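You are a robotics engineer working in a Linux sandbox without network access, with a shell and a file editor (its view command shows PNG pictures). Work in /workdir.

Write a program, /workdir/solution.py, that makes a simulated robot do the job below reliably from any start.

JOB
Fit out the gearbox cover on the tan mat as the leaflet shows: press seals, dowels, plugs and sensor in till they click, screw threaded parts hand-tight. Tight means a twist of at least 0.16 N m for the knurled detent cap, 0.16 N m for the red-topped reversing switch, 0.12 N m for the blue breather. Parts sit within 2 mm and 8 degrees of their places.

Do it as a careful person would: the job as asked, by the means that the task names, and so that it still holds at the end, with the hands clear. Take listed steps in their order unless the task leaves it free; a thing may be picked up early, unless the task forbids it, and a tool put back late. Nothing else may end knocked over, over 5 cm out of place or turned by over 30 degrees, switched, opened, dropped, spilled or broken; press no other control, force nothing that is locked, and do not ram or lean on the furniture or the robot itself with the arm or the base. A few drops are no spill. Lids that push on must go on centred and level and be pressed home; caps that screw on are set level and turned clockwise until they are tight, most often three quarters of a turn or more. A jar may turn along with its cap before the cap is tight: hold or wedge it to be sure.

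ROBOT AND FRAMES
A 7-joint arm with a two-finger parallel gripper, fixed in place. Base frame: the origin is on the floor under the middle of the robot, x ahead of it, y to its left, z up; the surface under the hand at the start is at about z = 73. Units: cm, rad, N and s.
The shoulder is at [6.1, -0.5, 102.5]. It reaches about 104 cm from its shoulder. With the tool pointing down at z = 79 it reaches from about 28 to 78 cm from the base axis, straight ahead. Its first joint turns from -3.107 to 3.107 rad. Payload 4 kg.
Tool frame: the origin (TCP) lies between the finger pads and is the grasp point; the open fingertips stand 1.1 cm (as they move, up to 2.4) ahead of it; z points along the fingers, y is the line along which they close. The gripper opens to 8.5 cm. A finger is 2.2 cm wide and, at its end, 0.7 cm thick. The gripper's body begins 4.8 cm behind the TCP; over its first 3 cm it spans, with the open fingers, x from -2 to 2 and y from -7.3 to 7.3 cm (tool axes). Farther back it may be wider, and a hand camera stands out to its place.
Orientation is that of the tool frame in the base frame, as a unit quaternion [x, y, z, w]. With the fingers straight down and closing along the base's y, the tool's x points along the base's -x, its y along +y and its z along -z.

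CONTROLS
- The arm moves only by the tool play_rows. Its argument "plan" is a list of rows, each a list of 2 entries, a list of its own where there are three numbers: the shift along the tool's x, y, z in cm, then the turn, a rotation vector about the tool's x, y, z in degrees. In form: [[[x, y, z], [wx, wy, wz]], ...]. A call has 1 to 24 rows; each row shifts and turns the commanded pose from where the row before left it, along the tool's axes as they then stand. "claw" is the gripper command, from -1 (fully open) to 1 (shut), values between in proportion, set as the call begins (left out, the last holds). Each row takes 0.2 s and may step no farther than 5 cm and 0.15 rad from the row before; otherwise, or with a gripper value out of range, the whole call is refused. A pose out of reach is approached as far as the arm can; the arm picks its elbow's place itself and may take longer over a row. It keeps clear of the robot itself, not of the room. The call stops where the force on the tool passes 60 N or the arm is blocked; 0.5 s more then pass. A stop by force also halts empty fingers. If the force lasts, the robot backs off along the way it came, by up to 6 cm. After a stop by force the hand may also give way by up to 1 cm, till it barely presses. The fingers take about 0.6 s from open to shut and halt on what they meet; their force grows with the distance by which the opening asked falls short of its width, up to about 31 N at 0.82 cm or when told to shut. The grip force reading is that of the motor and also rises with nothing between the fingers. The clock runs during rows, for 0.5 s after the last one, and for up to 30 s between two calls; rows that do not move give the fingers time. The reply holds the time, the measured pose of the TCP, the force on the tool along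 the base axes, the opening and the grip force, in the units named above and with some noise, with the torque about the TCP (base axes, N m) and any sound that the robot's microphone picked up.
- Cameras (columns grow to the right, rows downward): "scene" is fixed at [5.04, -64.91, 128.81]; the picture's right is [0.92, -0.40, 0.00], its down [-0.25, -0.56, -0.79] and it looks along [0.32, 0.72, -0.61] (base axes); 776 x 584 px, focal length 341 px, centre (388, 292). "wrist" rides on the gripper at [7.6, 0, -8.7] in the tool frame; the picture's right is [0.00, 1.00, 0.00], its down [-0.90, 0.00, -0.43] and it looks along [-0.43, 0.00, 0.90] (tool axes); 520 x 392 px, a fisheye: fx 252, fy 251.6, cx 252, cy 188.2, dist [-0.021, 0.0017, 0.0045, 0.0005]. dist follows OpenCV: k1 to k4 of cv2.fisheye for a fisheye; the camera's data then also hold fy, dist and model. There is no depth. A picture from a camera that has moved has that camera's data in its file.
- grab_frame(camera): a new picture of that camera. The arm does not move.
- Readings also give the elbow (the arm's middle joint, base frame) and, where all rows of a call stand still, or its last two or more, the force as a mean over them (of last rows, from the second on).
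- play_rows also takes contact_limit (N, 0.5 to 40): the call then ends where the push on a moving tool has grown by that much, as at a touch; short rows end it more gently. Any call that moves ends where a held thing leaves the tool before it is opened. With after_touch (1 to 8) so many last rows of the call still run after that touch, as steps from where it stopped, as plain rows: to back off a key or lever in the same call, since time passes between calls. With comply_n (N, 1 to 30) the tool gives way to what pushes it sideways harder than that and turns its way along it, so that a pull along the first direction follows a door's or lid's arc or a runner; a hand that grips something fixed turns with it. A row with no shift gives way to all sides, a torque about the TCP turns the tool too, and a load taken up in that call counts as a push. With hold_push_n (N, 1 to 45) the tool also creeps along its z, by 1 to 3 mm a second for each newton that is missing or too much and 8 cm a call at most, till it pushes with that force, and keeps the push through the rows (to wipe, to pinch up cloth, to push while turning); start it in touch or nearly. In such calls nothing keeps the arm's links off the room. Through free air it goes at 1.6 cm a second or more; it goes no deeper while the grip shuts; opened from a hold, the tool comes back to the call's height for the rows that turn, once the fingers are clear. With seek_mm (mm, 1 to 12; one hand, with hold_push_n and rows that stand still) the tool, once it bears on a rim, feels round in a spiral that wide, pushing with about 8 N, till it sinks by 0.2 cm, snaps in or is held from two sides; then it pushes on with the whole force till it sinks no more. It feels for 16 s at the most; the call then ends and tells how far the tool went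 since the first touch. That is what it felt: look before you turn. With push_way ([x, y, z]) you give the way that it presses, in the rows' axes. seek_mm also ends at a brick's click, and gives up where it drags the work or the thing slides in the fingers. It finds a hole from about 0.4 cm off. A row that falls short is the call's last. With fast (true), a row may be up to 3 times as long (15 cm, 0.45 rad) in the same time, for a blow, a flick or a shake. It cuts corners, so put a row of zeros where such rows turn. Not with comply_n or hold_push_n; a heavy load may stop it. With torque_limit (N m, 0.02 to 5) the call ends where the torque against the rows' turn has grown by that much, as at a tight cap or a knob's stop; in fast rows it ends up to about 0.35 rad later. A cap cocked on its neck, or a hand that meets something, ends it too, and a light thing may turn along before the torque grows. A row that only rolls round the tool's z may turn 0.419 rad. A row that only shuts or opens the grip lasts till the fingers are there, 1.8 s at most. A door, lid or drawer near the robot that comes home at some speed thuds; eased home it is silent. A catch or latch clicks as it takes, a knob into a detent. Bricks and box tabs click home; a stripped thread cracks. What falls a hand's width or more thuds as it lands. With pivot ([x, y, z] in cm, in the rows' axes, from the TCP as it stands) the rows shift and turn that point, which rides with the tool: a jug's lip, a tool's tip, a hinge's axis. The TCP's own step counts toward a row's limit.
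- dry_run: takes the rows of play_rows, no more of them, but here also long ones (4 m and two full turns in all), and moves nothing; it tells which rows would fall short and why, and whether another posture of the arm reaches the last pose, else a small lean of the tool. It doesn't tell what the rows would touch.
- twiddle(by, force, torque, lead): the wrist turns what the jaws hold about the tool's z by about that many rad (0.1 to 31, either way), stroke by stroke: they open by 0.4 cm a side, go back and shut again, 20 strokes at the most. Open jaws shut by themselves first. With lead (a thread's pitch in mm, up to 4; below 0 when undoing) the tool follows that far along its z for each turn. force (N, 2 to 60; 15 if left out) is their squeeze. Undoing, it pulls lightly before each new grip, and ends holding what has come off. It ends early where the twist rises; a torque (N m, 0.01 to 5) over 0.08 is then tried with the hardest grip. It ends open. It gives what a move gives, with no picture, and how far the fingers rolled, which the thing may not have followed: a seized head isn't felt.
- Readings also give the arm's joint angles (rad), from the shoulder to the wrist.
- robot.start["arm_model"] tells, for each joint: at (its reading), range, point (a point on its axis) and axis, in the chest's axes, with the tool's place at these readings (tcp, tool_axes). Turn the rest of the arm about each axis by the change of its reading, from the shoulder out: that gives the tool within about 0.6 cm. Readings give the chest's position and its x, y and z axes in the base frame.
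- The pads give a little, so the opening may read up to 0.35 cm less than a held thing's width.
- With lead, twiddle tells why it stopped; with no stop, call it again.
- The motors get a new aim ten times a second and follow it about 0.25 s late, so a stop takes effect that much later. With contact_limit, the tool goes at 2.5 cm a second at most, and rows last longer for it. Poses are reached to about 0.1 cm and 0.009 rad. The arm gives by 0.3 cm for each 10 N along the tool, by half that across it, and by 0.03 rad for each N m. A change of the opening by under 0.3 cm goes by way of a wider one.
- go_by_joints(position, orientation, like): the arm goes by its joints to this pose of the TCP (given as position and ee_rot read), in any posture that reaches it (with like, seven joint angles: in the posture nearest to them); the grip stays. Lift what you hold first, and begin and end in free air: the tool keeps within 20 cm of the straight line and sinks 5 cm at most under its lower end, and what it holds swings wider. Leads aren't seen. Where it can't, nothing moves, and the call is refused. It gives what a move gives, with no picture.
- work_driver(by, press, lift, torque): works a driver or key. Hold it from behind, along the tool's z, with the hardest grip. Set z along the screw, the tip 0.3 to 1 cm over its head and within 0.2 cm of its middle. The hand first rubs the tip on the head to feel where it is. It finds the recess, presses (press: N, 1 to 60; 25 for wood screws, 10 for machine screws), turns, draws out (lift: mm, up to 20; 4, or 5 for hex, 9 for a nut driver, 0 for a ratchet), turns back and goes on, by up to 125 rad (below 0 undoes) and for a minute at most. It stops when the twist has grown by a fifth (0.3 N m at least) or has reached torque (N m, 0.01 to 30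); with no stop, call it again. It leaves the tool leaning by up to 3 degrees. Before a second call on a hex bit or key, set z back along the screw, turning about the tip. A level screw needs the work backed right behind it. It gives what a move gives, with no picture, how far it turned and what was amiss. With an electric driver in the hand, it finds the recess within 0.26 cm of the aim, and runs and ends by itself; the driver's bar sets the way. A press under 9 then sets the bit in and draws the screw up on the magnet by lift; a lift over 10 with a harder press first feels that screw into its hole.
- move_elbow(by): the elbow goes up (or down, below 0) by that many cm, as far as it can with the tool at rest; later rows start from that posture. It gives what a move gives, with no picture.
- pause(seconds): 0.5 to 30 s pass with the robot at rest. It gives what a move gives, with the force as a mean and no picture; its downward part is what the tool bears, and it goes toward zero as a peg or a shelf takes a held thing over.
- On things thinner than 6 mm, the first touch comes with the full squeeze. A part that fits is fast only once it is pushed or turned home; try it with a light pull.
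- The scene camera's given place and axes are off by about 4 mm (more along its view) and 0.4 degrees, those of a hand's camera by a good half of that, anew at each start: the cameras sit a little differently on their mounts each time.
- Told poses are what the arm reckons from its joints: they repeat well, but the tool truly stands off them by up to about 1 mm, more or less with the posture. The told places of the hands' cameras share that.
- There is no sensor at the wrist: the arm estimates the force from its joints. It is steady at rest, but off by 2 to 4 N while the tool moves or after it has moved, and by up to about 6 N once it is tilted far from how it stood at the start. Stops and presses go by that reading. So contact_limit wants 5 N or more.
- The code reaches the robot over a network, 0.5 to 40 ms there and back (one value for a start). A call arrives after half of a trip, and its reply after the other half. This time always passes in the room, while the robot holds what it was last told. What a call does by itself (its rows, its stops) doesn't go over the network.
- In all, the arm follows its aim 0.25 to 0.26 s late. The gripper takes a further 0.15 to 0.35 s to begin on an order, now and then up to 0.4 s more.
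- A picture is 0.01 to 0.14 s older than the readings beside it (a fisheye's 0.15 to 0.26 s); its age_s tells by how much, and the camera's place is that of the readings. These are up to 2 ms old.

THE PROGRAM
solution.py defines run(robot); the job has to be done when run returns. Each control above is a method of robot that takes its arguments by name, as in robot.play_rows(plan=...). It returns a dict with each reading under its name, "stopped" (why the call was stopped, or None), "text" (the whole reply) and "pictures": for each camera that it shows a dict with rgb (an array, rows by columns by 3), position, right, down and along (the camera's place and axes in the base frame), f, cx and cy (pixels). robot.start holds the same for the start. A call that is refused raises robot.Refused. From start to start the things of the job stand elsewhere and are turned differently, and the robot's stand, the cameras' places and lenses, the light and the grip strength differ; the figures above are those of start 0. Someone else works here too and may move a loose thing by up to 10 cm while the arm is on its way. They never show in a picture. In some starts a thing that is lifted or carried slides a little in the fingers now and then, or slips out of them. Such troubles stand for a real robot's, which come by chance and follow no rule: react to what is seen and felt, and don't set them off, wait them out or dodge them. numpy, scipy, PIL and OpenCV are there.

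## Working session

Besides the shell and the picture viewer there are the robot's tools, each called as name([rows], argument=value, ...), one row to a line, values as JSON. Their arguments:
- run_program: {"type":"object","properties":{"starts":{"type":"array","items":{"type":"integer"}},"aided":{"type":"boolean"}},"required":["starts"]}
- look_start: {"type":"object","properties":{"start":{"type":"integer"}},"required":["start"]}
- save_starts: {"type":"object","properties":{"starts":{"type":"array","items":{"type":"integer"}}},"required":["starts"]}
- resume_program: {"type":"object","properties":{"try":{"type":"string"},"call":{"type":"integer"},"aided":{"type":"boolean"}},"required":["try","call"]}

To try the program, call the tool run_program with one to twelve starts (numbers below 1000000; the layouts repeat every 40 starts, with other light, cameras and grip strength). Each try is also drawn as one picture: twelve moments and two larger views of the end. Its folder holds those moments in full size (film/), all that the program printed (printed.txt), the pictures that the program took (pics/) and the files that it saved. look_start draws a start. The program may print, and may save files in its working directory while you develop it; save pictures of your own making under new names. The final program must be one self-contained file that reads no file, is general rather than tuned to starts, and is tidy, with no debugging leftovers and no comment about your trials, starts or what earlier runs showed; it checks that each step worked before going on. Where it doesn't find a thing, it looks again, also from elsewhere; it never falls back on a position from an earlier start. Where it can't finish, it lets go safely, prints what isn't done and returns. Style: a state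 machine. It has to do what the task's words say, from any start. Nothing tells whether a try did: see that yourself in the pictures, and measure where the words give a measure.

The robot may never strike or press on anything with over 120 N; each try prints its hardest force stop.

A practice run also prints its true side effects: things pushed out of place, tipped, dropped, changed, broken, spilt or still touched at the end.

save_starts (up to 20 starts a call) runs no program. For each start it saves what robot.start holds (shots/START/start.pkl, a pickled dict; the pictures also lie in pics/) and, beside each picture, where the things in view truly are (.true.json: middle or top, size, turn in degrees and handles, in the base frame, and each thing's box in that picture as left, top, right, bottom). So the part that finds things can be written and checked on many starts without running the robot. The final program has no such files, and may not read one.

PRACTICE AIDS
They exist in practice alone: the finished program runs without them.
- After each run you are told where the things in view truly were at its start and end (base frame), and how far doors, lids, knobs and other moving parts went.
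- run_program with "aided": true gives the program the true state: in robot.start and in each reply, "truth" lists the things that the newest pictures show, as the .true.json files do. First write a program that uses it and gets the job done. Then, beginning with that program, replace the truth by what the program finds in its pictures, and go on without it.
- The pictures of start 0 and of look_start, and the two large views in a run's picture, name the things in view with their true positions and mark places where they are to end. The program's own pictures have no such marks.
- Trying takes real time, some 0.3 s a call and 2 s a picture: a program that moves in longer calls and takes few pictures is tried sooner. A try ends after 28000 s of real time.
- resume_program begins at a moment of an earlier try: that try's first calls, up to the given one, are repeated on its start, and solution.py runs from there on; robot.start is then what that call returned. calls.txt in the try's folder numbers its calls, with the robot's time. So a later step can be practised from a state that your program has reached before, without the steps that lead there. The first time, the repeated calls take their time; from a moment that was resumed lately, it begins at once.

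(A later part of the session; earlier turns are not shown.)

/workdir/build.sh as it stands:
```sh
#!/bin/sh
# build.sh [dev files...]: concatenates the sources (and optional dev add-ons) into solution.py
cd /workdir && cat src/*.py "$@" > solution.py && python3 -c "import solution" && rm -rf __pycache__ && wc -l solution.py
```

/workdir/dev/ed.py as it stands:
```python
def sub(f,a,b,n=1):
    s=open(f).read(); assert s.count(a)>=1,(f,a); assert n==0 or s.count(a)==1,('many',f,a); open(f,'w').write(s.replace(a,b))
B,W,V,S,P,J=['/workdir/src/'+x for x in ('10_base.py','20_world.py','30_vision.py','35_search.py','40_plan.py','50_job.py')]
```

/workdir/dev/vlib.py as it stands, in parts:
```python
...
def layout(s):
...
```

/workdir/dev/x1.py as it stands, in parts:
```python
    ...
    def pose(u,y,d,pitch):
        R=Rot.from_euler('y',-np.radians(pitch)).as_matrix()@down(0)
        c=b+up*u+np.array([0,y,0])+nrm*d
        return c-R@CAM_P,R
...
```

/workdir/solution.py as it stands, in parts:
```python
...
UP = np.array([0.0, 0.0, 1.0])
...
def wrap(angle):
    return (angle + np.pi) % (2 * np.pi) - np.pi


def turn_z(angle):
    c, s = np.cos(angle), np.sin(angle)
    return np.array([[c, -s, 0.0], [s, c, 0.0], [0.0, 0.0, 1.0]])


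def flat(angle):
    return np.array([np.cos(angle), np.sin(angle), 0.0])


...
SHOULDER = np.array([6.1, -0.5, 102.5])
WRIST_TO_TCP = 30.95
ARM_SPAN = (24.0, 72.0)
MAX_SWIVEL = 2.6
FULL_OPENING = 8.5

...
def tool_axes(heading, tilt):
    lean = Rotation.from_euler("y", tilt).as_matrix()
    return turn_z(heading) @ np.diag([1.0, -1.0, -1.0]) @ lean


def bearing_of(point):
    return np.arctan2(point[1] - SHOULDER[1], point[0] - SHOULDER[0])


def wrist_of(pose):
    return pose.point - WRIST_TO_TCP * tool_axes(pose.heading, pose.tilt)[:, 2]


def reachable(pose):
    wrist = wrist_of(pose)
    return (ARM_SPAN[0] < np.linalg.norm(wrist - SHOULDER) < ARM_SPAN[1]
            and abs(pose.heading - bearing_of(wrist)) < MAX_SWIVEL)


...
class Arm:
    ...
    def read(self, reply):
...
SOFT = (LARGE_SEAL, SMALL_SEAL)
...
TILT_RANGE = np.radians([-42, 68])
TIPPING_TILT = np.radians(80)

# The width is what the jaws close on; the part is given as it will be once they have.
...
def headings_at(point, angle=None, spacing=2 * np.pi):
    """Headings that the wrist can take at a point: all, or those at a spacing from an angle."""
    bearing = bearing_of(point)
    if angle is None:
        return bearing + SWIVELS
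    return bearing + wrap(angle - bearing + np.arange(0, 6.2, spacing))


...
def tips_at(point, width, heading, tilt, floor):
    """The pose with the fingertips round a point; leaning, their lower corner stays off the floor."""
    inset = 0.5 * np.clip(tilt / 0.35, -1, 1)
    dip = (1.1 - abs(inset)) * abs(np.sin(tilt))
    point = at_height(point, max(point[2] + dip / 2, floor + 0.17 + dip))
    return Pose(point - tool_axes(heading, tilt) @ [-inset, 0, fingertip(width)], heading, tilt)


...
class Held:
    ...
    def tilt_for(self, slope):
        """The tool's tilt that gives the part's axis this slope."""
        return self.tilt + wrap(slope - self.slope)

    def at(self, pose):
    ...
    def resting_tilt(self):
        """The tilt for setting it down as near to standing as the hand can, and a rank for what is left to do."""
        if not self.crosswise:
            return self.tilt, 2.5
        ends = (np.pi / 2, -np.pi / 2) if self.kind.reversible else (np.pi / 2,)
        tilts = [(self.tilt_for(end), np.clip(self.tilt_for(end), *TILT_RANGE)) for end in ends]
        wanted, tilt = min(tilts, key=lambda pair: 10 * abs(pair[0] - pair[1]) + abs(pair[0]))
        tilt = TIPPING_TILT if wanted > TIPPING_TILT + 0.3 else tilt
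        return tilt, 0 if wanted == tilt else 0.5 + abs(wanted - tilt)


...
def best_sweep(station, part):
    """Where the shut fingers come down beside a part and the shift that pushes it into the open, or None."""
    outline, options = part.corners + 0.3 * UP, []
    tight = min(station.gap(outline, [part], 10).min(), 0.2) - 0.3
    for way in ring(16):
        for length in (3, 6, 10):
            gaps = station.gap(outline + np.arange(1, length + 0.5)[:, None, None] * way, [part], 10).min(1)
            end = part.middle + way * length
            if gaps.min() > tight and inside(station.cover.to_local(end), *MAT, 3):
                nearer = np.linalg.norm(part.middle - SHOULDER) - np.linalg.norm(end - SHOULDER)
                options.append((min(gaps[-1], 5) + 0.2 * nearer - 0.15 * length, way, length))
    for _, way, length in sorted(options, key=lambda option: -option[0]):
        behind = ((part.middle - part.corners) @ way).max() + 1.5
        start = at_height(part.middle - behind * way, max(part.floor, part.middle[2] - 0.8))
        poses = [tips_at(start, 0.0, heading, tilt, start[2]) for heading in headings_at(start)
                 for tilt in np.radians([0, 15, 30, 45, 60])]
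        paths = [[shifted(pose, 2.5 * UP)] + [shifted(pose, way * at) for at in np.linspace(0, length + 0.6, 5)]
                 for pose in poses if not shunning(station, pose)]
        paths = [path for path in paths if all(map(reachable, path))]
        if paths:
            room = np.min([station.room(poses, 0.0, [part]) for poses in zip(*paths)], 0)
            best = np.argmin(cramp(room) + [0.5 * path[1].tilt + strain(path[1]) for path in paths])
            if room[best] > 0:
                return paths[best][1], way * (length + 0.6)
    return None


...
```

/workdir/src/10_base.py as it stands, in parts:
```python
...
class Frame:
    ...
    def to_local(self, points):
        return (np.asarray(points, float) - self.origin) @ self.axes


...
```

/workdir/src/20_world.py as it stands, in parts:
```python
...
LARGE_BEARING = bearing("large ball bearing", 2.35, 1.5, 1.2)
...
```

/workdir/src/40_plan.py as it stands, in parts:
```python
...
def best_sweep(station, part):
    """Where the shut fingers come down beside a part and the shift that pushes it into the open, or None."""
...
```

```bash
cd /workdir && export OMP_NUM_THREADS=1 && cat dev/ed.py && python - <<'EOF'
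exec(open('/workdir/dev/ed.py').read())
sub(B,'''ARM_SPAN = (24.0, 72.0)
MAX_SWIVEL = 2.6
''','''UPPER_ARM, FOREARM = 42.1, 31.4
ARM_SPAN = (24.0, 72.0)
MAX_SWIVEL, MAX_BEND = 2.6, 1.95
''')
sub(B,'''    wrist = wrist_of(pose)
    return (ARM_SPAN[0] < np.linalg.norm(wrist - SHOULDER) < ARM_SPAN[1]
            and abs(pose.heading - bearing_of(wrist)) < MAX_SWIVEL)
''','''    """Whether the arm reaches a pose with its elbow up, within the range of its wrist."""
    wrist = wrist_of(pose)
    span, bearing = np.linalg.norm(wrist - SHOULDER), bearing_of(wrist)
    if not ARM_SPAN[0] < span < ARM_SPAN[1] or abs(pose.heading - bearing) > MAX_SWIVEL:
        return False
    slope = (np.arcsin((wrist[2] - SHOULDER[2]) / span)
             - np.arccos((span ** 2 + FOREARM ** 2 - UPPER_ARM ** 2) / (2 * span * FOREARM)))
    forearm = np.cos(slope) * flat(bearing) + np.sin(slope) * UP
    return forearm @ (pose.point - wrist) > WRIST_TO_TCP * np.cos(MAX_BEND)
''')
sub(B,'''    lean = Rotation.from_euler("y", tilt).as_matrix()
    return turn_z(heading) @ np.diag([1.0, -1.0, -1.0]) @ lean
''','''    c, s = np.cos(tilt), np.sin(tilt)
    return turn_z(heading) @ np.array([[c, 0.0, s], [0.0, -1.0, 0.0], [s, 0.0, -c]])
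''')
sub(P,'''TIPPING_TILT = np.radians(80)
''','''TIPPING_RANGE = np.radians([-55, 80])
''')
sub(P,'''        tilts = [(self.tilt_for(end), np.clip(self.tilt_for(end), *TILT_RANGE)) for end in ends]
        wanted, tilt = min(tilts, key=lambda pair: 10 * abs(pair[0] - pair[1]) + abs(pair[0]))
        tilt = TIPPING_TILT if wanted > TIPPING_TILT + 0.3 else tilt
''','''        tilts = [(wanted, np.clip(wanted, *TILT_RANGE)) for wanted in map(self.tilt_for, ends)]
        wanted, tilt = min(tilts, key=lambda pair: 10 * abs(pair[0] - pair[1]) + abs(pair[0]))
        if abs(wanted - tilt) > 0.5 and (wanted > 0 or self.kind in SOFT):
            tilt = np.clip(wanted, *TIPPING_RANGE)
''')
sub(P,'''        return self.tilt + wrap(slope - self.slope)
''','''        return TILT_RANGE.mean() + wrap(self.tilt + slope - self.slope - TILT_RANGE.mean())
''')
sub(P,'''        poses = [tips_at(start, 0.0, heading, tilt, start[2]) for heading in headings_at(start)
                 for tilt in np.radians([0, 15, 30, 45, 60])]
''','''        poses = [tips_at(start + aside * np.cross(UP, way), 0.0, heading, tilt, start[2])
                 for aside in (0.0, -0.6, 0.6) for heading in headings_at(start) for tilt in np.radians([0, 20, 40, 60])]
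''')
EOF
./build.sh dev/trace.py && python - <<'EOF'
import numpy as np, sys
sys.path.insert(0,'/workdir')
import solution as S
from scipy.spatial.transform import Rotation
for h,t in ((0.3,0.5),(-1,-.4)):
    print(abs(S.tool_axes(h,t)-S.turn_z(h)@np.diag([1,-1,-1.])@Rotation.from_euler('y',t).as_matrix()).max())
EOF
cat dev/trace.py; cat dev/vlib.py; cat dev/ev_plan.py
```

```text
def sub(f,a,b,n=1):
    s=open(f).read(); assert s.count(a)>=1,(f,a); assert n==0 or s.count(a)==1,('many',f,a); open(f,'w').write(s.replace(a,b))
B,W,V,S,P,J=['/workdir/src/'+x for x in ('10_base.py','20_world.py','30_vision.py','35_search.py','40_plan.py','50_job.py')]
1895 solution.py
1.1102230246251565e-16
5.551115123125783e-17


# ---- development tracing (not part of the final program)
import pickle as _pk, time as _tm, traceback as _tb
_LOG = open('log.txt', 'w', buffering=1); _PICS = []
def _log(*a): print(*a, file=_LOG)
class _Spy:
    def __init__(s, robot): s.r = robot; s.start = robot.start; s.Refused = robot.Refused; s.n = 0; s.job = None; s.t = 0; s.all = {}
    def __getattr__(s, name):
        f = getattr(s.r, name)
        def call(**k):
            s.n += 1; o = f(**k); s.t = o.get('t', s.t)
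            if name == 'grab_frame':
                j = s.job; _PICS.append(dict(tag=j.state, n=s.n, pic=o['pictures']['wrist'], point=j.arm.point, axes=j.arm.axes, pose=tuple(j.arm.pose), opening=j.arm.opening, truth=o.get('truth'), step=j.step and (j.step.kind.name, j.step.bore),
                    loose=j.station and [(p.kind.name, p.foot, p.axes) for p in j.station.loose], fitted=j.station and [(p.kind.name, p.foot, p.axes) for p in j.station.fitted], held=j.held and (j.held.part.foot, j.held.part.axes)))
                _log(f'   {s.n} picture {len(_PICS)-1}'); s.truth = o.get('truth'); s.all.update({(t['name'], tuple(np.round(t['centre']))): t for t in s.truth or [] if 'centre' in t})
            else:
                extra = [l for l in o['text'].split('\n') if l.startswith(('heard', 'stopped', 'the tool went', 'fingers rolled', 'strokes'))]
                opts = {a: (round(b, 2) if isinstance(b, float) else b) for a, b in k.items() if a not in ('plan', 'like', 'position', 'orientation', 'push_way')}
                _log(f"   {s.n} t{s.t:.0f} {name if name != 'play_rows' else len(k['plan'])} {opts or ''} p{o['position']} f{np.round(o['contact_force']).astype(int).tolist()} w{o['grip_width']} g{o['grip_force']:.1f} {' | '.join(extra).replace('the force on the tool changed by as much as was asked; the commanded pose now lies on the row', 'TOUCH#').split('#')[0][:170]}")
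            return o
        return call
def _truth(job, spy, tag):
    if 'truth' not in spy.start or not job.step: return
    job.look(); ts = [t for t in spy.truth if t['name'] == job.step.kind.name]
    if not ts: _log('  TRUTH', tag, 'unseen'); return
    t = min(ts, key=lambda t: np.linalg.norm(np.array(t['centre']) - job.arm.point)); c = np.array(t['centre'])
    if job.step.kind is SENSOR: c = c + 0.8 * flat(np.radians(t['yaw'] + 90))
    s = f"  TRUTH {tag} {t['centre']} yaw {t['yaw']} tilt {t['tilt']} z {t['foot_top_z']} from bore {np.round((c - bore_centre(job.station.cover, job.step.bore))[:2], 2)}"
    if job.held: s += f" in hand off {np.round((c - job.held.at(job.arm.pose).middle) @ job.arm.axes, 2)}"
    _log(s)
def _run(self):
    spy = self.robot; spy.job = self; state = self.find_cover; last = None
    try:
        while state:
            self.state = state.__name__; t = _tm.process_time()
            a = self.arm; _log(f"{self.state} {self.step.kind.name + '/' + self.step.bore if self.step else ''} sw {np.degrees(a.pose.heading - bearing_of(a.point)):.0f} tilt {np.degrees(a.pose.tilt):.0f} j {np.round(a.joints, 1).tolist()}")
            if self.state in TRUTH_AT: _truth(self, spy, self.state)
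            if self.state == 'approach' and last in ('search', 'inspect') and 'truth' in spy.start: _log('  TRUE', [(t['centre'], t['tilt']) for t in spy.all.values() if t['name'] == self.step.kind.name])
            if self.state in ('search', 'inspect'): spy.all = {}
            last = self.state
            if self.state == 'pick': _log(f'  part {self.part.foot.round(2)} axis {self.part.axes[:, 2].round(2)} q {self.part.score / max(self.part.shown, 1):.2f} grip cost {self.grip.cost:.2f} w {self.grip.width} open {self.grip.opening:.1f} tilt {np.degrees(self.grip.pose.tilt):.0f}')
            n = len(self.undone)
            try: state = state()
            except self.robot.Refused as refusal: _log('REFUSED', refusal); state = self.recover(refusal)
            if len(self.undone) > n: _log('GAVE UP', self.undone[-1][1])
            if self.state in ('survey', 'search', 'inspect') and self.station: _log('  missing', [k.name for k in self.missing()], 'odd', [(p.kind.name[:12], p.middle.round(1).tolist(), p.axes[:, 2].round(2).tolist(), round(p.score), round(p.shown)) for p in self.station.loose if not p.standing])
    except Exception:
        _log(_tb.format_exc()); raise
    finally:
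        st = self.station
        _pk.dump(dict(D=_PICS, cover=st and (*st.cover.origin[:2], st.cover.angle), mount=self.mount, leaflet=st and st.leaflet_place), open('data.pkl', 'wb'))
TRUTH_AT = ('carry', 'set_down', 'set_in', 'press', 'done', 'lost', 'retake', 'take_out')
Job.run = _run
def run(robot):
    Job(_Spy(robot)).run()
import pickle,glob,types,sys,time
exec(''.join(open(f).read() for f in sorted(glob.glob('/workdir/src/[1234]*.py'))))
K={t.kind.name:t.kind for t in STEPS}; KINDS=list(K.values())
def load_run(path):
    d=pickle.load(open(path+'/data.pkl','rb')); st=Station(Frame(*d['cover'])); V=[]
    for x in d['D']:
        v=View(x['pic'],types.SimpleNamespace(point=x['point'],axes=x['axes'],opening=x['opening'],pose=x.get("pose") and Pose(*x["pose"])),d['mount']); v.tag=x['tag']; v.truth=x['truth']; V.append(v)
    return st,V
def true_part(t):
    k=K[t['name']]; c=np.array(t['centre']); yaw=np.radians(t['yaw'])
    if t['tilt']>12: return None
    foot=at_height(c,t['foot_top_z'][0])
    if k is SENSOR:
        foot=foot+0.8*flat(yaw+np.pi/2); yaw-=np.pi/2
    return Part(k,foot,turn_z(yaw))
def true_parts(v): return [p for p in (true_part(t) for t in v.truth if t['name'] in K) if p is not None]
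def save(f,im): cv2.imwrite(f,np.ascontiguousarray(np.clip(im,0,255).astype(np.uint8)[...,::-1]))
def grid(ims,n):
    ims=list(ims)+[ims[0]*0]*(-len(ims)%n)
    return np.vstack([np.hstack(ims[i:i+n]) for i in range(0,len(ims),n)])
RUNS=sorted(glob.glob('/workdir/runs/00[89]_start*'))
def load_scenes(path):
    d=pickle.load(open(path+'/data.pkl','rb')); st,V=load_run(path)
    if 'leaflet' not in d:
        c,m,e=fit_cover(V[:9],st.cover,d['mount']); d['cover']=(*c.origin[:2],c.angle); d['mount']=m; st=Station(c)
        d['leaflet']=find_leaflet([Scene(v,st) for v in V[:9]],c); pickle.dump(d,open(path+'/data.pkl','wb')); st,V=load_run(path)
    st.place_leaflet(*d['leaflet'])
    return st,[Scene(v,st) for v in V]
def outline(im,view,part,col=(255,0,255),corner=0,scale=1):
    c=np.zeros(im.shape[:2],np.uint8); paint(c,view,part,corner,scale)
    e=(c!=cv2.erode(c,np.ones((2,2),np.uint8))); im[e]=col
def crop(view,part,n=44,scale=3,parts=None):
    c=(view.project(part.middle)-n).round().astype(int)
    im=cv2.resize(window(view.rgb,c,(2*n,2*n)),None,fx=scale,fy=scale,interpolation=cv2.INTER_CUBIC)
    im=im*min(3,190/max(1,np.percentile(im[...,0],70)))
    for p in ([part] if parts is None else parts): outline(im,view,p,(255,0,255),c,scale)
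    return im
import json
C=pickle.load(open('/workdir/dev/covers.pkl','rb'))
C[19]=(65.2,22.7,np.pi/4)
def layout(s):
    T=[]
    for cam in ('scene','wrist'):
        t=json.load(open(f'/workdir/shots/{s}/pics/000_{cam}.true.json')); t=t if isinstance(t,list) else t['things']
        T+=[x for x in t if 'centre' in x and not any(x['name']==y['name'] and x['centre']==y['centre'] for y in T)]
    if s not in C: return None
    x,y,a=C[s]; d,l=turn_z(-a)[:2,:2]@[x,y]; d=52.2+5*round((d-52.2)/5); l=5*round(l/5); x,y=turn_z(a)[:2,:2]@[d,l]
    st=Station(Frame(x,y,a)); lf=[t for t in T if 'leaflet' in t['name']]
    if lf:
        t=lf[0]; b=np.radians(t['yaw']+90); f=st.cover.to_local(np.array(t['centre'])-flat(b)*9.65); st.place_leaflet(f[0],f[1],wrap(b-a))
    else: st.place_leaflet(11.5,0,0)
    for t in T:
        if t['name'] not in K: continue
        p=true_part(t)
        if p is None:
            k=K[t['name']]; ax=np.diag([1.,-1,-1]) if t['tilt']>170 else Rotation.from_euler('ZYZ',[{4:-0.6,19:2.46,28:2.36}[s],np.pi/2-k.rests[-1],0]).as_matrix()
            p=resting(k,at_height(t['centre'],TABLE),ax)
        st.loose.append(p)
    return st
def load_pic(run,i):
    """Station as it was known at picture i of a traced run, and the picture's view."""
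    d=pickle.load(open(f'/workdir/runs/{run}/data.pkl','rb')); st=Station(Frame(*d['cover'])); st.place_leaflet(*d['leaflet'])
    if i>=1000: i=min(range(len(d['D'])),key=lambda k:abs(d['D'][k]['n']-(i-1000)))
    x=d['D'][i]; st.loose=[Part(K[n],f,a) for n,f,a in x['loose'] or []]; st.fitted=[Part(K[n],f,a) for n,f,a in x['fitted'] or []]
    v=View(x['pic'],types.SimpleNamespace(point=x['point'],axes=x['axes'],opening=x['opening'],pose=x.get("pose") and Pose(*x["pose"])),d['mount']); v.tag=x['tag']; v.truth=x['truth']; v.x=x; v.i=i
    return st,v
def bright(v,k=1.0): return cv2.resize(v.rgb*min(2.5,200/np.percentile(v.rgb,88)),None,fx=k,fy=k,interpolation=cv2.INTER_CUBIC)
def traced(run,tags):
    """Yields (station, view) for the pictures of a traced run that were taken in these states."""
    d=pickle.load(open(run+'/data.pkl','rb'))
    for i,x in enumerate(d['D']):
        if x['tag'] not in tags: continue
        st=Station(Frame(*d['cover'])); st.place_leaflet(*d['leaflet'])
        st.loose=[Part(K[n],f,a) for n,f,a in x['loose'] or []]; st.fitted=[Part(K[n],f,a) for n,f,a in x['fitted'] or []]
        v=View(x['pic'],types.SimpleNamespace(point=x['point'],axes=x['axes'],opening=x['opening'],pose=x.get("pose") and Pose(*x["pose"])),d['mount']); v.tag=x['tag']; v.truth=x['truth']; v.x=x; v.i=i
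        yield st,v
def grounds(st,S):
    v=S.view; H,W=v.grey.shape
    local=st.cover.to_local(v.on_level(np.stack(np.meshgrid(np.arange(W),np.arange(H)),-1),TABLE))
    return local,{"mat":inside(local,*MAT,0.3),"bench":~inside(local,*MAT,-0.3)&inside(local,*BENCH,0.4),"beyond":~inside(local,*BENCH,-0.4)&inside(local,*BENCH,-2.5)}
def unpack(o):
    x=o['x']; st=Station(Frame(*o['cover'])); st.place_leaflet(*o['leaflet']); c=np.array(o['t']['centre'])
    st.loose=[p for p in (Part(K[n],f,a) for n,f,a in x['loose'] or []) if np.linalg.norm(p.middle-c)>1.5]; st.fitted=[Part(K[n],f,a) for n,f,a in x['fitted'] or []]
    v=View(x['pic'],types.SimpleNamespace(point=x['point'],axes=x['axes'],opening=x['opening'],pose=None),o['mount'])
    s=Scene(v,st); s.explain(st.loose); return st,s,c
def search_at(run,n):
    """The station, kind, true place and scenes (2 round + 5 compared) of the first search after call n."""
    d=pickle.load(open(f'/workdir/runs/{run}/data.pkl','rb')); D=d['D']
    i=next(i for i,x in enumerate(D) if x['n']>n and x['tag']=='search')
    mk=lambda x: View(x['pic'],types.SimpleNamespace(point=x['point'],axes=x['axes'],opening=x['opening'],pose=Pose(*x['pose'])),d['mount'])
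    x=D[i]; st=Station(Frame(*d['cover'])); st.place_leaflet(*d['leaflet'])
    st.loose=[Part(K[m],f,a) for m,f,a in x['loose']]; st.fitted=[Part(K[m],f,a) for m,f,a in x['fitted']]
    bare=[mk(y) for y in D if y['tag']=='survey'][:5]; k=K[x['step'][0]]
    sc=[Scene(mk(y),st) for y in D[i:i+2]]+[Scene(mk(y),st,b) for y,b in zip(D[i+2:i+7],bare)]
    T=[t for y in D[i:i+7] for t in y['truth'] if t['name']==k.name and all(np.linalg.norm(p.middle-t['centre'])>1.2 for p in st.loose+st.fitted if p.kind is k)]
    return st,k,(T[0] if T else None),sc
exec(open('/workdir/dev/vlib.py').read())
import json
from multiprocessing import Pool
def one(s):
    st=layout(s)
    if st is None: return f'{s} no cover'
    a=st.cover.angle
    out=[]; n=0; t0=time.time()
    for step in STEPS:
        c=[p for p in st.loose if p.kind is step.kind]
        if c:
            part=c[0]
            for it in range(5):
                g=best_grip(st,part,step)
                if g is None: out.append(f'  NO GRIP {step.kind.name} {st.cover.to_local(part.foot).round(1)}'); st.loose.remove(part); break
                room=st.room([g.pose,backed(g.pose,2),backed(g.pose,4)],g.opening,[part]).min()
                if room<0.6 or not part.standing: out.append(f'  {step.kind.name} {st.cover.to_local(part.foot).round(1)} room {room:.2f} play {g.opening-g.width:.1f} w {g.width} sw {np.degrees(g.pose.heading-bearing_of(part.foot)):.0f} tilt {np.degrees(g.pose.tilt):.0f} skew {np.degrees(wrap(azimuth(g.part.axes[:,1])-azimuth(part.axes[:,1]))):.0f}')
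                st.loose.remove(part); h=Held(g.part,g.pose,g.width); pl=placing(st,h,step)
                if pl:
                    r=st.room([pl],step.kind.width+.7,st.at_bore(step.bore))[0]
                    if r<0.4 or abs(pl.tilt)>0.16: out.append(f'  place {step.kind.name} {step.bore} room {r:.2f} tilt {np.degrees(pl.tilt):.0f}')
                    break
                rp=resting_place(st,h,part.foot); n+=1
                if rp is None: out.append('  NO REST'); break
                was=part; part=h.at(rp); r=st.room([rp],step.kind.width+1.2)[0]
                if r<0.6 or not was.standing: out.append(f'  rest {step.kind.name} {st.cover.to_local(part.foot).round(1)} room {r:.2f} tilt {np.degrees(rp.tilt):.0f} axis {part.axes[:,2].round(2)}')
                if abs(part.axes[2,2])<0.7: part=resting(part.kind,at_height(part.middle,TABLE),Rotation.from_euler('ZYZ',[azimuth(part.axes[:,2]),np.pi/2-part.kind.rests[-1],0]).as_matrix())
                st.loose.append(part)
            else: out.append(f'  LOOP {step.kind.name} {step.bore}'); st.loose.remove(part)
        st.fitted.append(Part(step.kind,at_height(bore_centre(st.cover,step.bore),step.seat),turn_z(a+np.pi)))
    return '\n'.join([f'{s}: regrasps {n} {time.time()-t0:.0f}s']+out)
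with Pool(2) as P:
    for o in P.imap(one,[int(a) for a in sys.argv[1:]] or range(40)): print(o,flush=True)
```

```bash
cd /workdir && export OMP_NUM_THREADS=1 && time python dev/ev_plan.py 2>&1 | tail -150 | cut -c1-150 | grep -v "^  place\|regrasps [0-9] " | head -90; cat dev/ev_survey.py
```

```text
  small ball bearing [  6.7 -17.2  73. ] room 0.52 play 1.5 w 3.5 sw -75 tilt -6 skew 0
  hollow dowel [ -1.9 -16.   73. ] room 0.49 play 1.5 w 1.4 sw -75 tilt 0 skew 0
  green detent spring [  1.9 -16.   73. ] room 0.52 play 1.5 w 1.42 sw -60 tilt 0 skew 0
  detent plunger [10.   0.9 73.9] room 0.20 play 1.9 w 3.8 sw 18 tilt 10 skew -10
  rest detent plunger [-16.1  -1.2  73.9] room 1.12 tilt 10 axis [-0.04 -0.99 -0.12]
  detent plunger [-16.1  -1.2  73.9] room 1.13 play 1.5 w 0.8199999999999861 sw -107 tilt -30 skew 0
  rest detent plunger [-16.  -1.  73.] room 2.62 tilt 67 axis [0. 0. 1.]
  blue breather [  0.8 -20.9  73.4] room 2.23 play 1.5 w 2.48 sw 0 tilt 0 skew 0
10 no cover
  red-topped reversing switch [-9.9 -9.1 73. ] room 0.50 play 1.9 w 2.68 sw 37 tilt 0 skew 10
  blue breather [ -2.9 -18.8  73.5] room 0.59 play 1.5 w 2.500000000000007 sw 135 tilt -5 skew 0
  rest blue breather [-17.5 -27.6  73. ] room 0.87 tilt 65 axis [-0.  0.  1.]
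21 no cover
  blue breather [-14.9  -8.1  76.4] room 0.73 play 1.5 w 2.48 sw 0 tilt -35 skew 0
  rest blue breather [-19.  -12.9  74.9] room 0.50 tilt 80 axis [0.62 0.66 0.42]
  blue breather [-19.1 -12.9  73.5] room 2.89 play 1.5 w 2.5 sw 46 tilt -5 skew 0
  rest blue breather [-16.  -18.7  73. ] room 2.93 tilt 65 axis [-0.  0.  1.]
  detent plunger [-9.9  4.4 73. ] room 0.56 play 1.5 w 0.82 sw 0 tilt -6 skew 0
26 no cover
27 no cover
  blue breather [  1.  -18.9  73.5] room 0.52 play 1.5 w 2.499999999999986 sw 120 tilt -15 skew 0
  rest blue breather [-10.1 -29.   73. ] room 2.02 tilt 55 axis [ 0. -0.  1.]
  red-topped reversing switch [  2.2 -16.9  73. ] room 0.43 play 2.3 w 2.68 sw -60 tilt 0 skew -20
  NO GRIP large ball bearing [16.7 23.9 73. ]
38 no cover
  blue breather [ 13.7 -23.4  73. ] room 0.32 play 1.5 w 2.48 sw 45 tilt 62 skew 0
exec(open('/workdir/dev/vlib.py').read())
cv2.setNumThreads(1)
from multiprocessing import Pool
def one(r):
    st,SS=load_scenes(r); out=[]
    T={}
    for S in SS:
        for t in S.view.truth:
            if t['name'] in K: T[t['name'],tuple(np.round(t['centre'],0))]=t
    t0=time.time(); F=find_parts(SS[1:9],st,[t.kind for t in STEPS]); dt=time.time()-t0
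    out.append(f'{r[-12:]} found {len(F)} truth {len(T)} {dt:.0f}s minq {min((round(p.score/max(p.shown,1),2),p.kind.name) for p in F)} mins {min((int(p.score),p.kind.name) for p in F)}')
    for p in F:
        c=[t for t in T.values() if t['name']==p.kind.name]
        t=min(c,key=lambda t:np.linalg.norm(p.middle-t['centre'])) if c else None
        if t is None: out.append('   no truth '+p.kind.name); continue
        tp=true_part(t); e=np.linalg.norm((p.middle-(tp.middle if tp else t['centre']))[:2])
        if e>0.3 or not p.standing or tp is None: out.append(f'   {p.kind.name} err {e:.2f} axis {p.axes[:,2].round(2)} true tilt {t["tilt"]} yaw {t["yaw"]} score {p.score:.0f}/{p.shown:.0f} at {st.cover.to_local(p.middle).round(1)}')
    return '\n'.join(out)
with Pool(2) as P:
    for o in P.imap(one,[r for r in RUNS if len(sys.argv)<2 or r.split('start')[1] in sys.argv[1:]]): print(o,flush=True)
real	1m41.818s
user	3m20.625s
sys	0m0.223s
```

```bash
cd /workdir && export OMP_NUM_THREADS=1 && grep -n "MAX_BEND\|TIPPING" src/*.py && (time python dev/ev_survey.py 2>&1 | cut -c1-170 | tail -70)
```

```text
src/10_base.py:86:MAX_SWIVEL, MAX_BEND = 2.6, 1.95
src/10_base.py:116:    return forearm @ (pose.point - wrist) > WRIST_TO_TCP * np.cos(MAX_BEND)
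src/40_plan.py:32:TIPPING_RANGE = np.radians([-55, 80])
src/40_plan.py:114:            tilt = np.clip(wanted, *TIPPING_RANGE)
/008_start13 found 15 truth 15 17s minq (1.76, 'hollow dowel') mins (683, 'hollow dowel')
/008_start17 found 15 truth 15 18s minq (1.44, 'detent plunger') mins (574, 'hollow dowel')
s/008_start4 found 15 truth 15 15s minq (1.34, 'yellow port plug') mins (1178, 'hollow dowel')
   detent plunger err 0.23 axis [ 0.82 -0.56 -0.12] true tilt 97 yaw -121.0 score 2040/1155 at [10.3 -1.  73.6]
s/008_start6 found 15 truth 15 16s minq (1.56, 'hollow dowel') mins (1051, 'hollow dowel')
s/009_start0 found 15 truth 15 13s minq (1.69, 'large ball bearing') mins (628, 'detent plunger')
s/009_start1 found 15 truth 15 16s minq (1.31, 'large ball bearing') mins (997, 'hollow dowel')
/009_start12 found 15 truth 15 14s minq (1.58, 'hollow dowel') mins (887, 'hollow dowel')
/009_start15 found 15 truth 15 14s minq (1.58, 'small ball bearing') mins (921, 'detent plunger')
/009_start16 found 15 truth 15 15s minq (1.67, 'small ball bearing') mins (1390, 'hollow dowel')
/009_start19 found 15 truth 15 15s minq (1.57, 'detent plunger') mins (1116, 'hollow dowel')
   blue breather err 0.10 axis [-0.75  0.57  0.34] true tilt 70 yaw -104.0 score 2328/990 at [ -3.  -17.2  74.1]
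s/009_start2 found 15 truth 15 16s minq (1.19, 'hollow dowel') mins (526, 'detent plunger')
/009_start22 found 15 truth 15 18s minq (1.59, 'small ball bearing') mins (923, 'hollow dowel')
   blue breather err 0.12 axis [ 0.  0. -1.] true tilt 180 yaw 88.0 score 3823/2276 at [-15.   -8.2  74.7]
/009_start28 found 15 truth 15 16s minq (1.22, 'large ball bearing') mins (540, 'detent plunger')
   blue breather err 0.13 axis [-0.66  0.66  0.34] true tilt 70 yaw -108.0 score 2460/1082 at [  1.  -17.3  74.1]
s/009_start7 found 15 truth 15 14s minq (1.49, 'black speed sensor') mins (625, 'detent plunger')
s/009_start8 found 15 truth 15 17s minq (1.65, 'small ball bearing') mins (1102, 'hollow dowel')
s/009_start9 found 15 truth 15 16s minq (1.64, 'green detent spring') mins (822, 'detent plunger')
real	2m38.167s
user	5m7.127s
sys	0m1.678s
```

```bash
cd /workdir && export OMP_NUM_THREADS=1 && cat > /tmp/t1.py <<'EOF'
exec(open('/workdir/dev/vlib.py').read())
import re
for s in range(40):
    st=layout(s)
    if st is None: continue
    for p in st.loose:
        if p.kind is LARGE_BEARING and np.linalg.norm(st.cover.to_local(p.foot)[:2]-[16.7,23.9])<0.3:
            print('layout',s,p.foot,st.leaflet_place, np.linalg.norm((p.foot-SHOULDER)[:2]))
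            print(best_sweep(st,p))
EOF
python /tmp/t1.py; cat dev/show.sh; cat dev/sum.py
```

```text
layout 37 [49.5 69.2 73. ] (11.5, 0, 0, 21.0) 82.10755141885551
(Pose(point=array([51.0510735 , 70.86042957, 75.30560782]), heading=np.float64(0.202295379627499), tilt=np.float64(1.0471975511965976)), array([-9.79312304, -4.05644438,  0.        ]))
show () 
{ 
    awk -v a=$2 -v b=$3 '/^   [0-9]+ /{n=$1} n>=a && n<=b' runs/$1/log.txt | grep -v " picture " | sed -e 's/ j \[.*//' -e "s/[{}']//g" -e 's/contact_limit/lim/' | cut -c1-${4:-175}
}
brief () { awk -v a=$2 -v b=$3 '/^   [0-9]+ /{n=$1} n>=a && n<=b {print n":"$0}' runs/$1/log.txt | grep -E "^[0-9]+:(  (part|missing|TRUE|DROP|TRUTH (set_down|lost))|drag|GAVE|.*claw': 1.0|.*TOUCH)" | sed -e 's/ j \[.*//' -e "s/[{}']//g" -e 's/contact_limit/lim/' -e 's/from bore.*in hand/hand/' -e 's/missing \[\] //' | cut -c1-${4:-170}; }
"""Per step: the states gone through, shown only where they are not the plain way."""
import sys,re,glob
for d in sys.argv[1:]:
  for f in sorted(glob.glob(d+'/log.txt'),key=lambda f:int(f.split('start')[1].split('/')[0])):
    steps=[]; n=0; pre=[]
    for l in open(f):
        m=re.match(r'   (\d+) ',l)
        if m: n=int(m[1])
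        if l.startswith('next_step'): steps.append([None,n,[]]); continue
        cur=steps[-1][2] if steps else pre
        m=re.match(r'([a-z_]+) (.*?) ?sw ',l)
        if m:
            if steps and not steps[-1][0]: steps[-1][0]=m[2]
            cur.append(m[1])
        elif l.startswith(('GAVE','REFUSED','Trace')): cur.append('<'+l.strip()[:60]+'>')
        elif 'passed its limit' in l: cur.append(f'!60N@{n}')
        elif 'thud' in l: cur.append(f'!thud@{n}')
        elif 'crack' in l: cur.append(f'!crack@{n}')
        elif 'blocked' in l: cur.append(f'!blocked@{n}')
        elif 'seek_mm' in l: cur.append('seek')
    print('==',f.split('/')[-2],' '.join(pre))
    for name,n,st in steps:
        s=' '.join(st).replace('approach pick carry set_in','OK').replace('approach pick set_down','re')
        if not re.fullmatch(r'(re )?OK (seek )?(start_thread screw )?press done|finish',s): print(f'  {name} @{n}:',re.sub(r'\b(\w+ \w+|\w+)( \1\b){2,}',lambda m:f'({m[1]})*',s)[:330])
```

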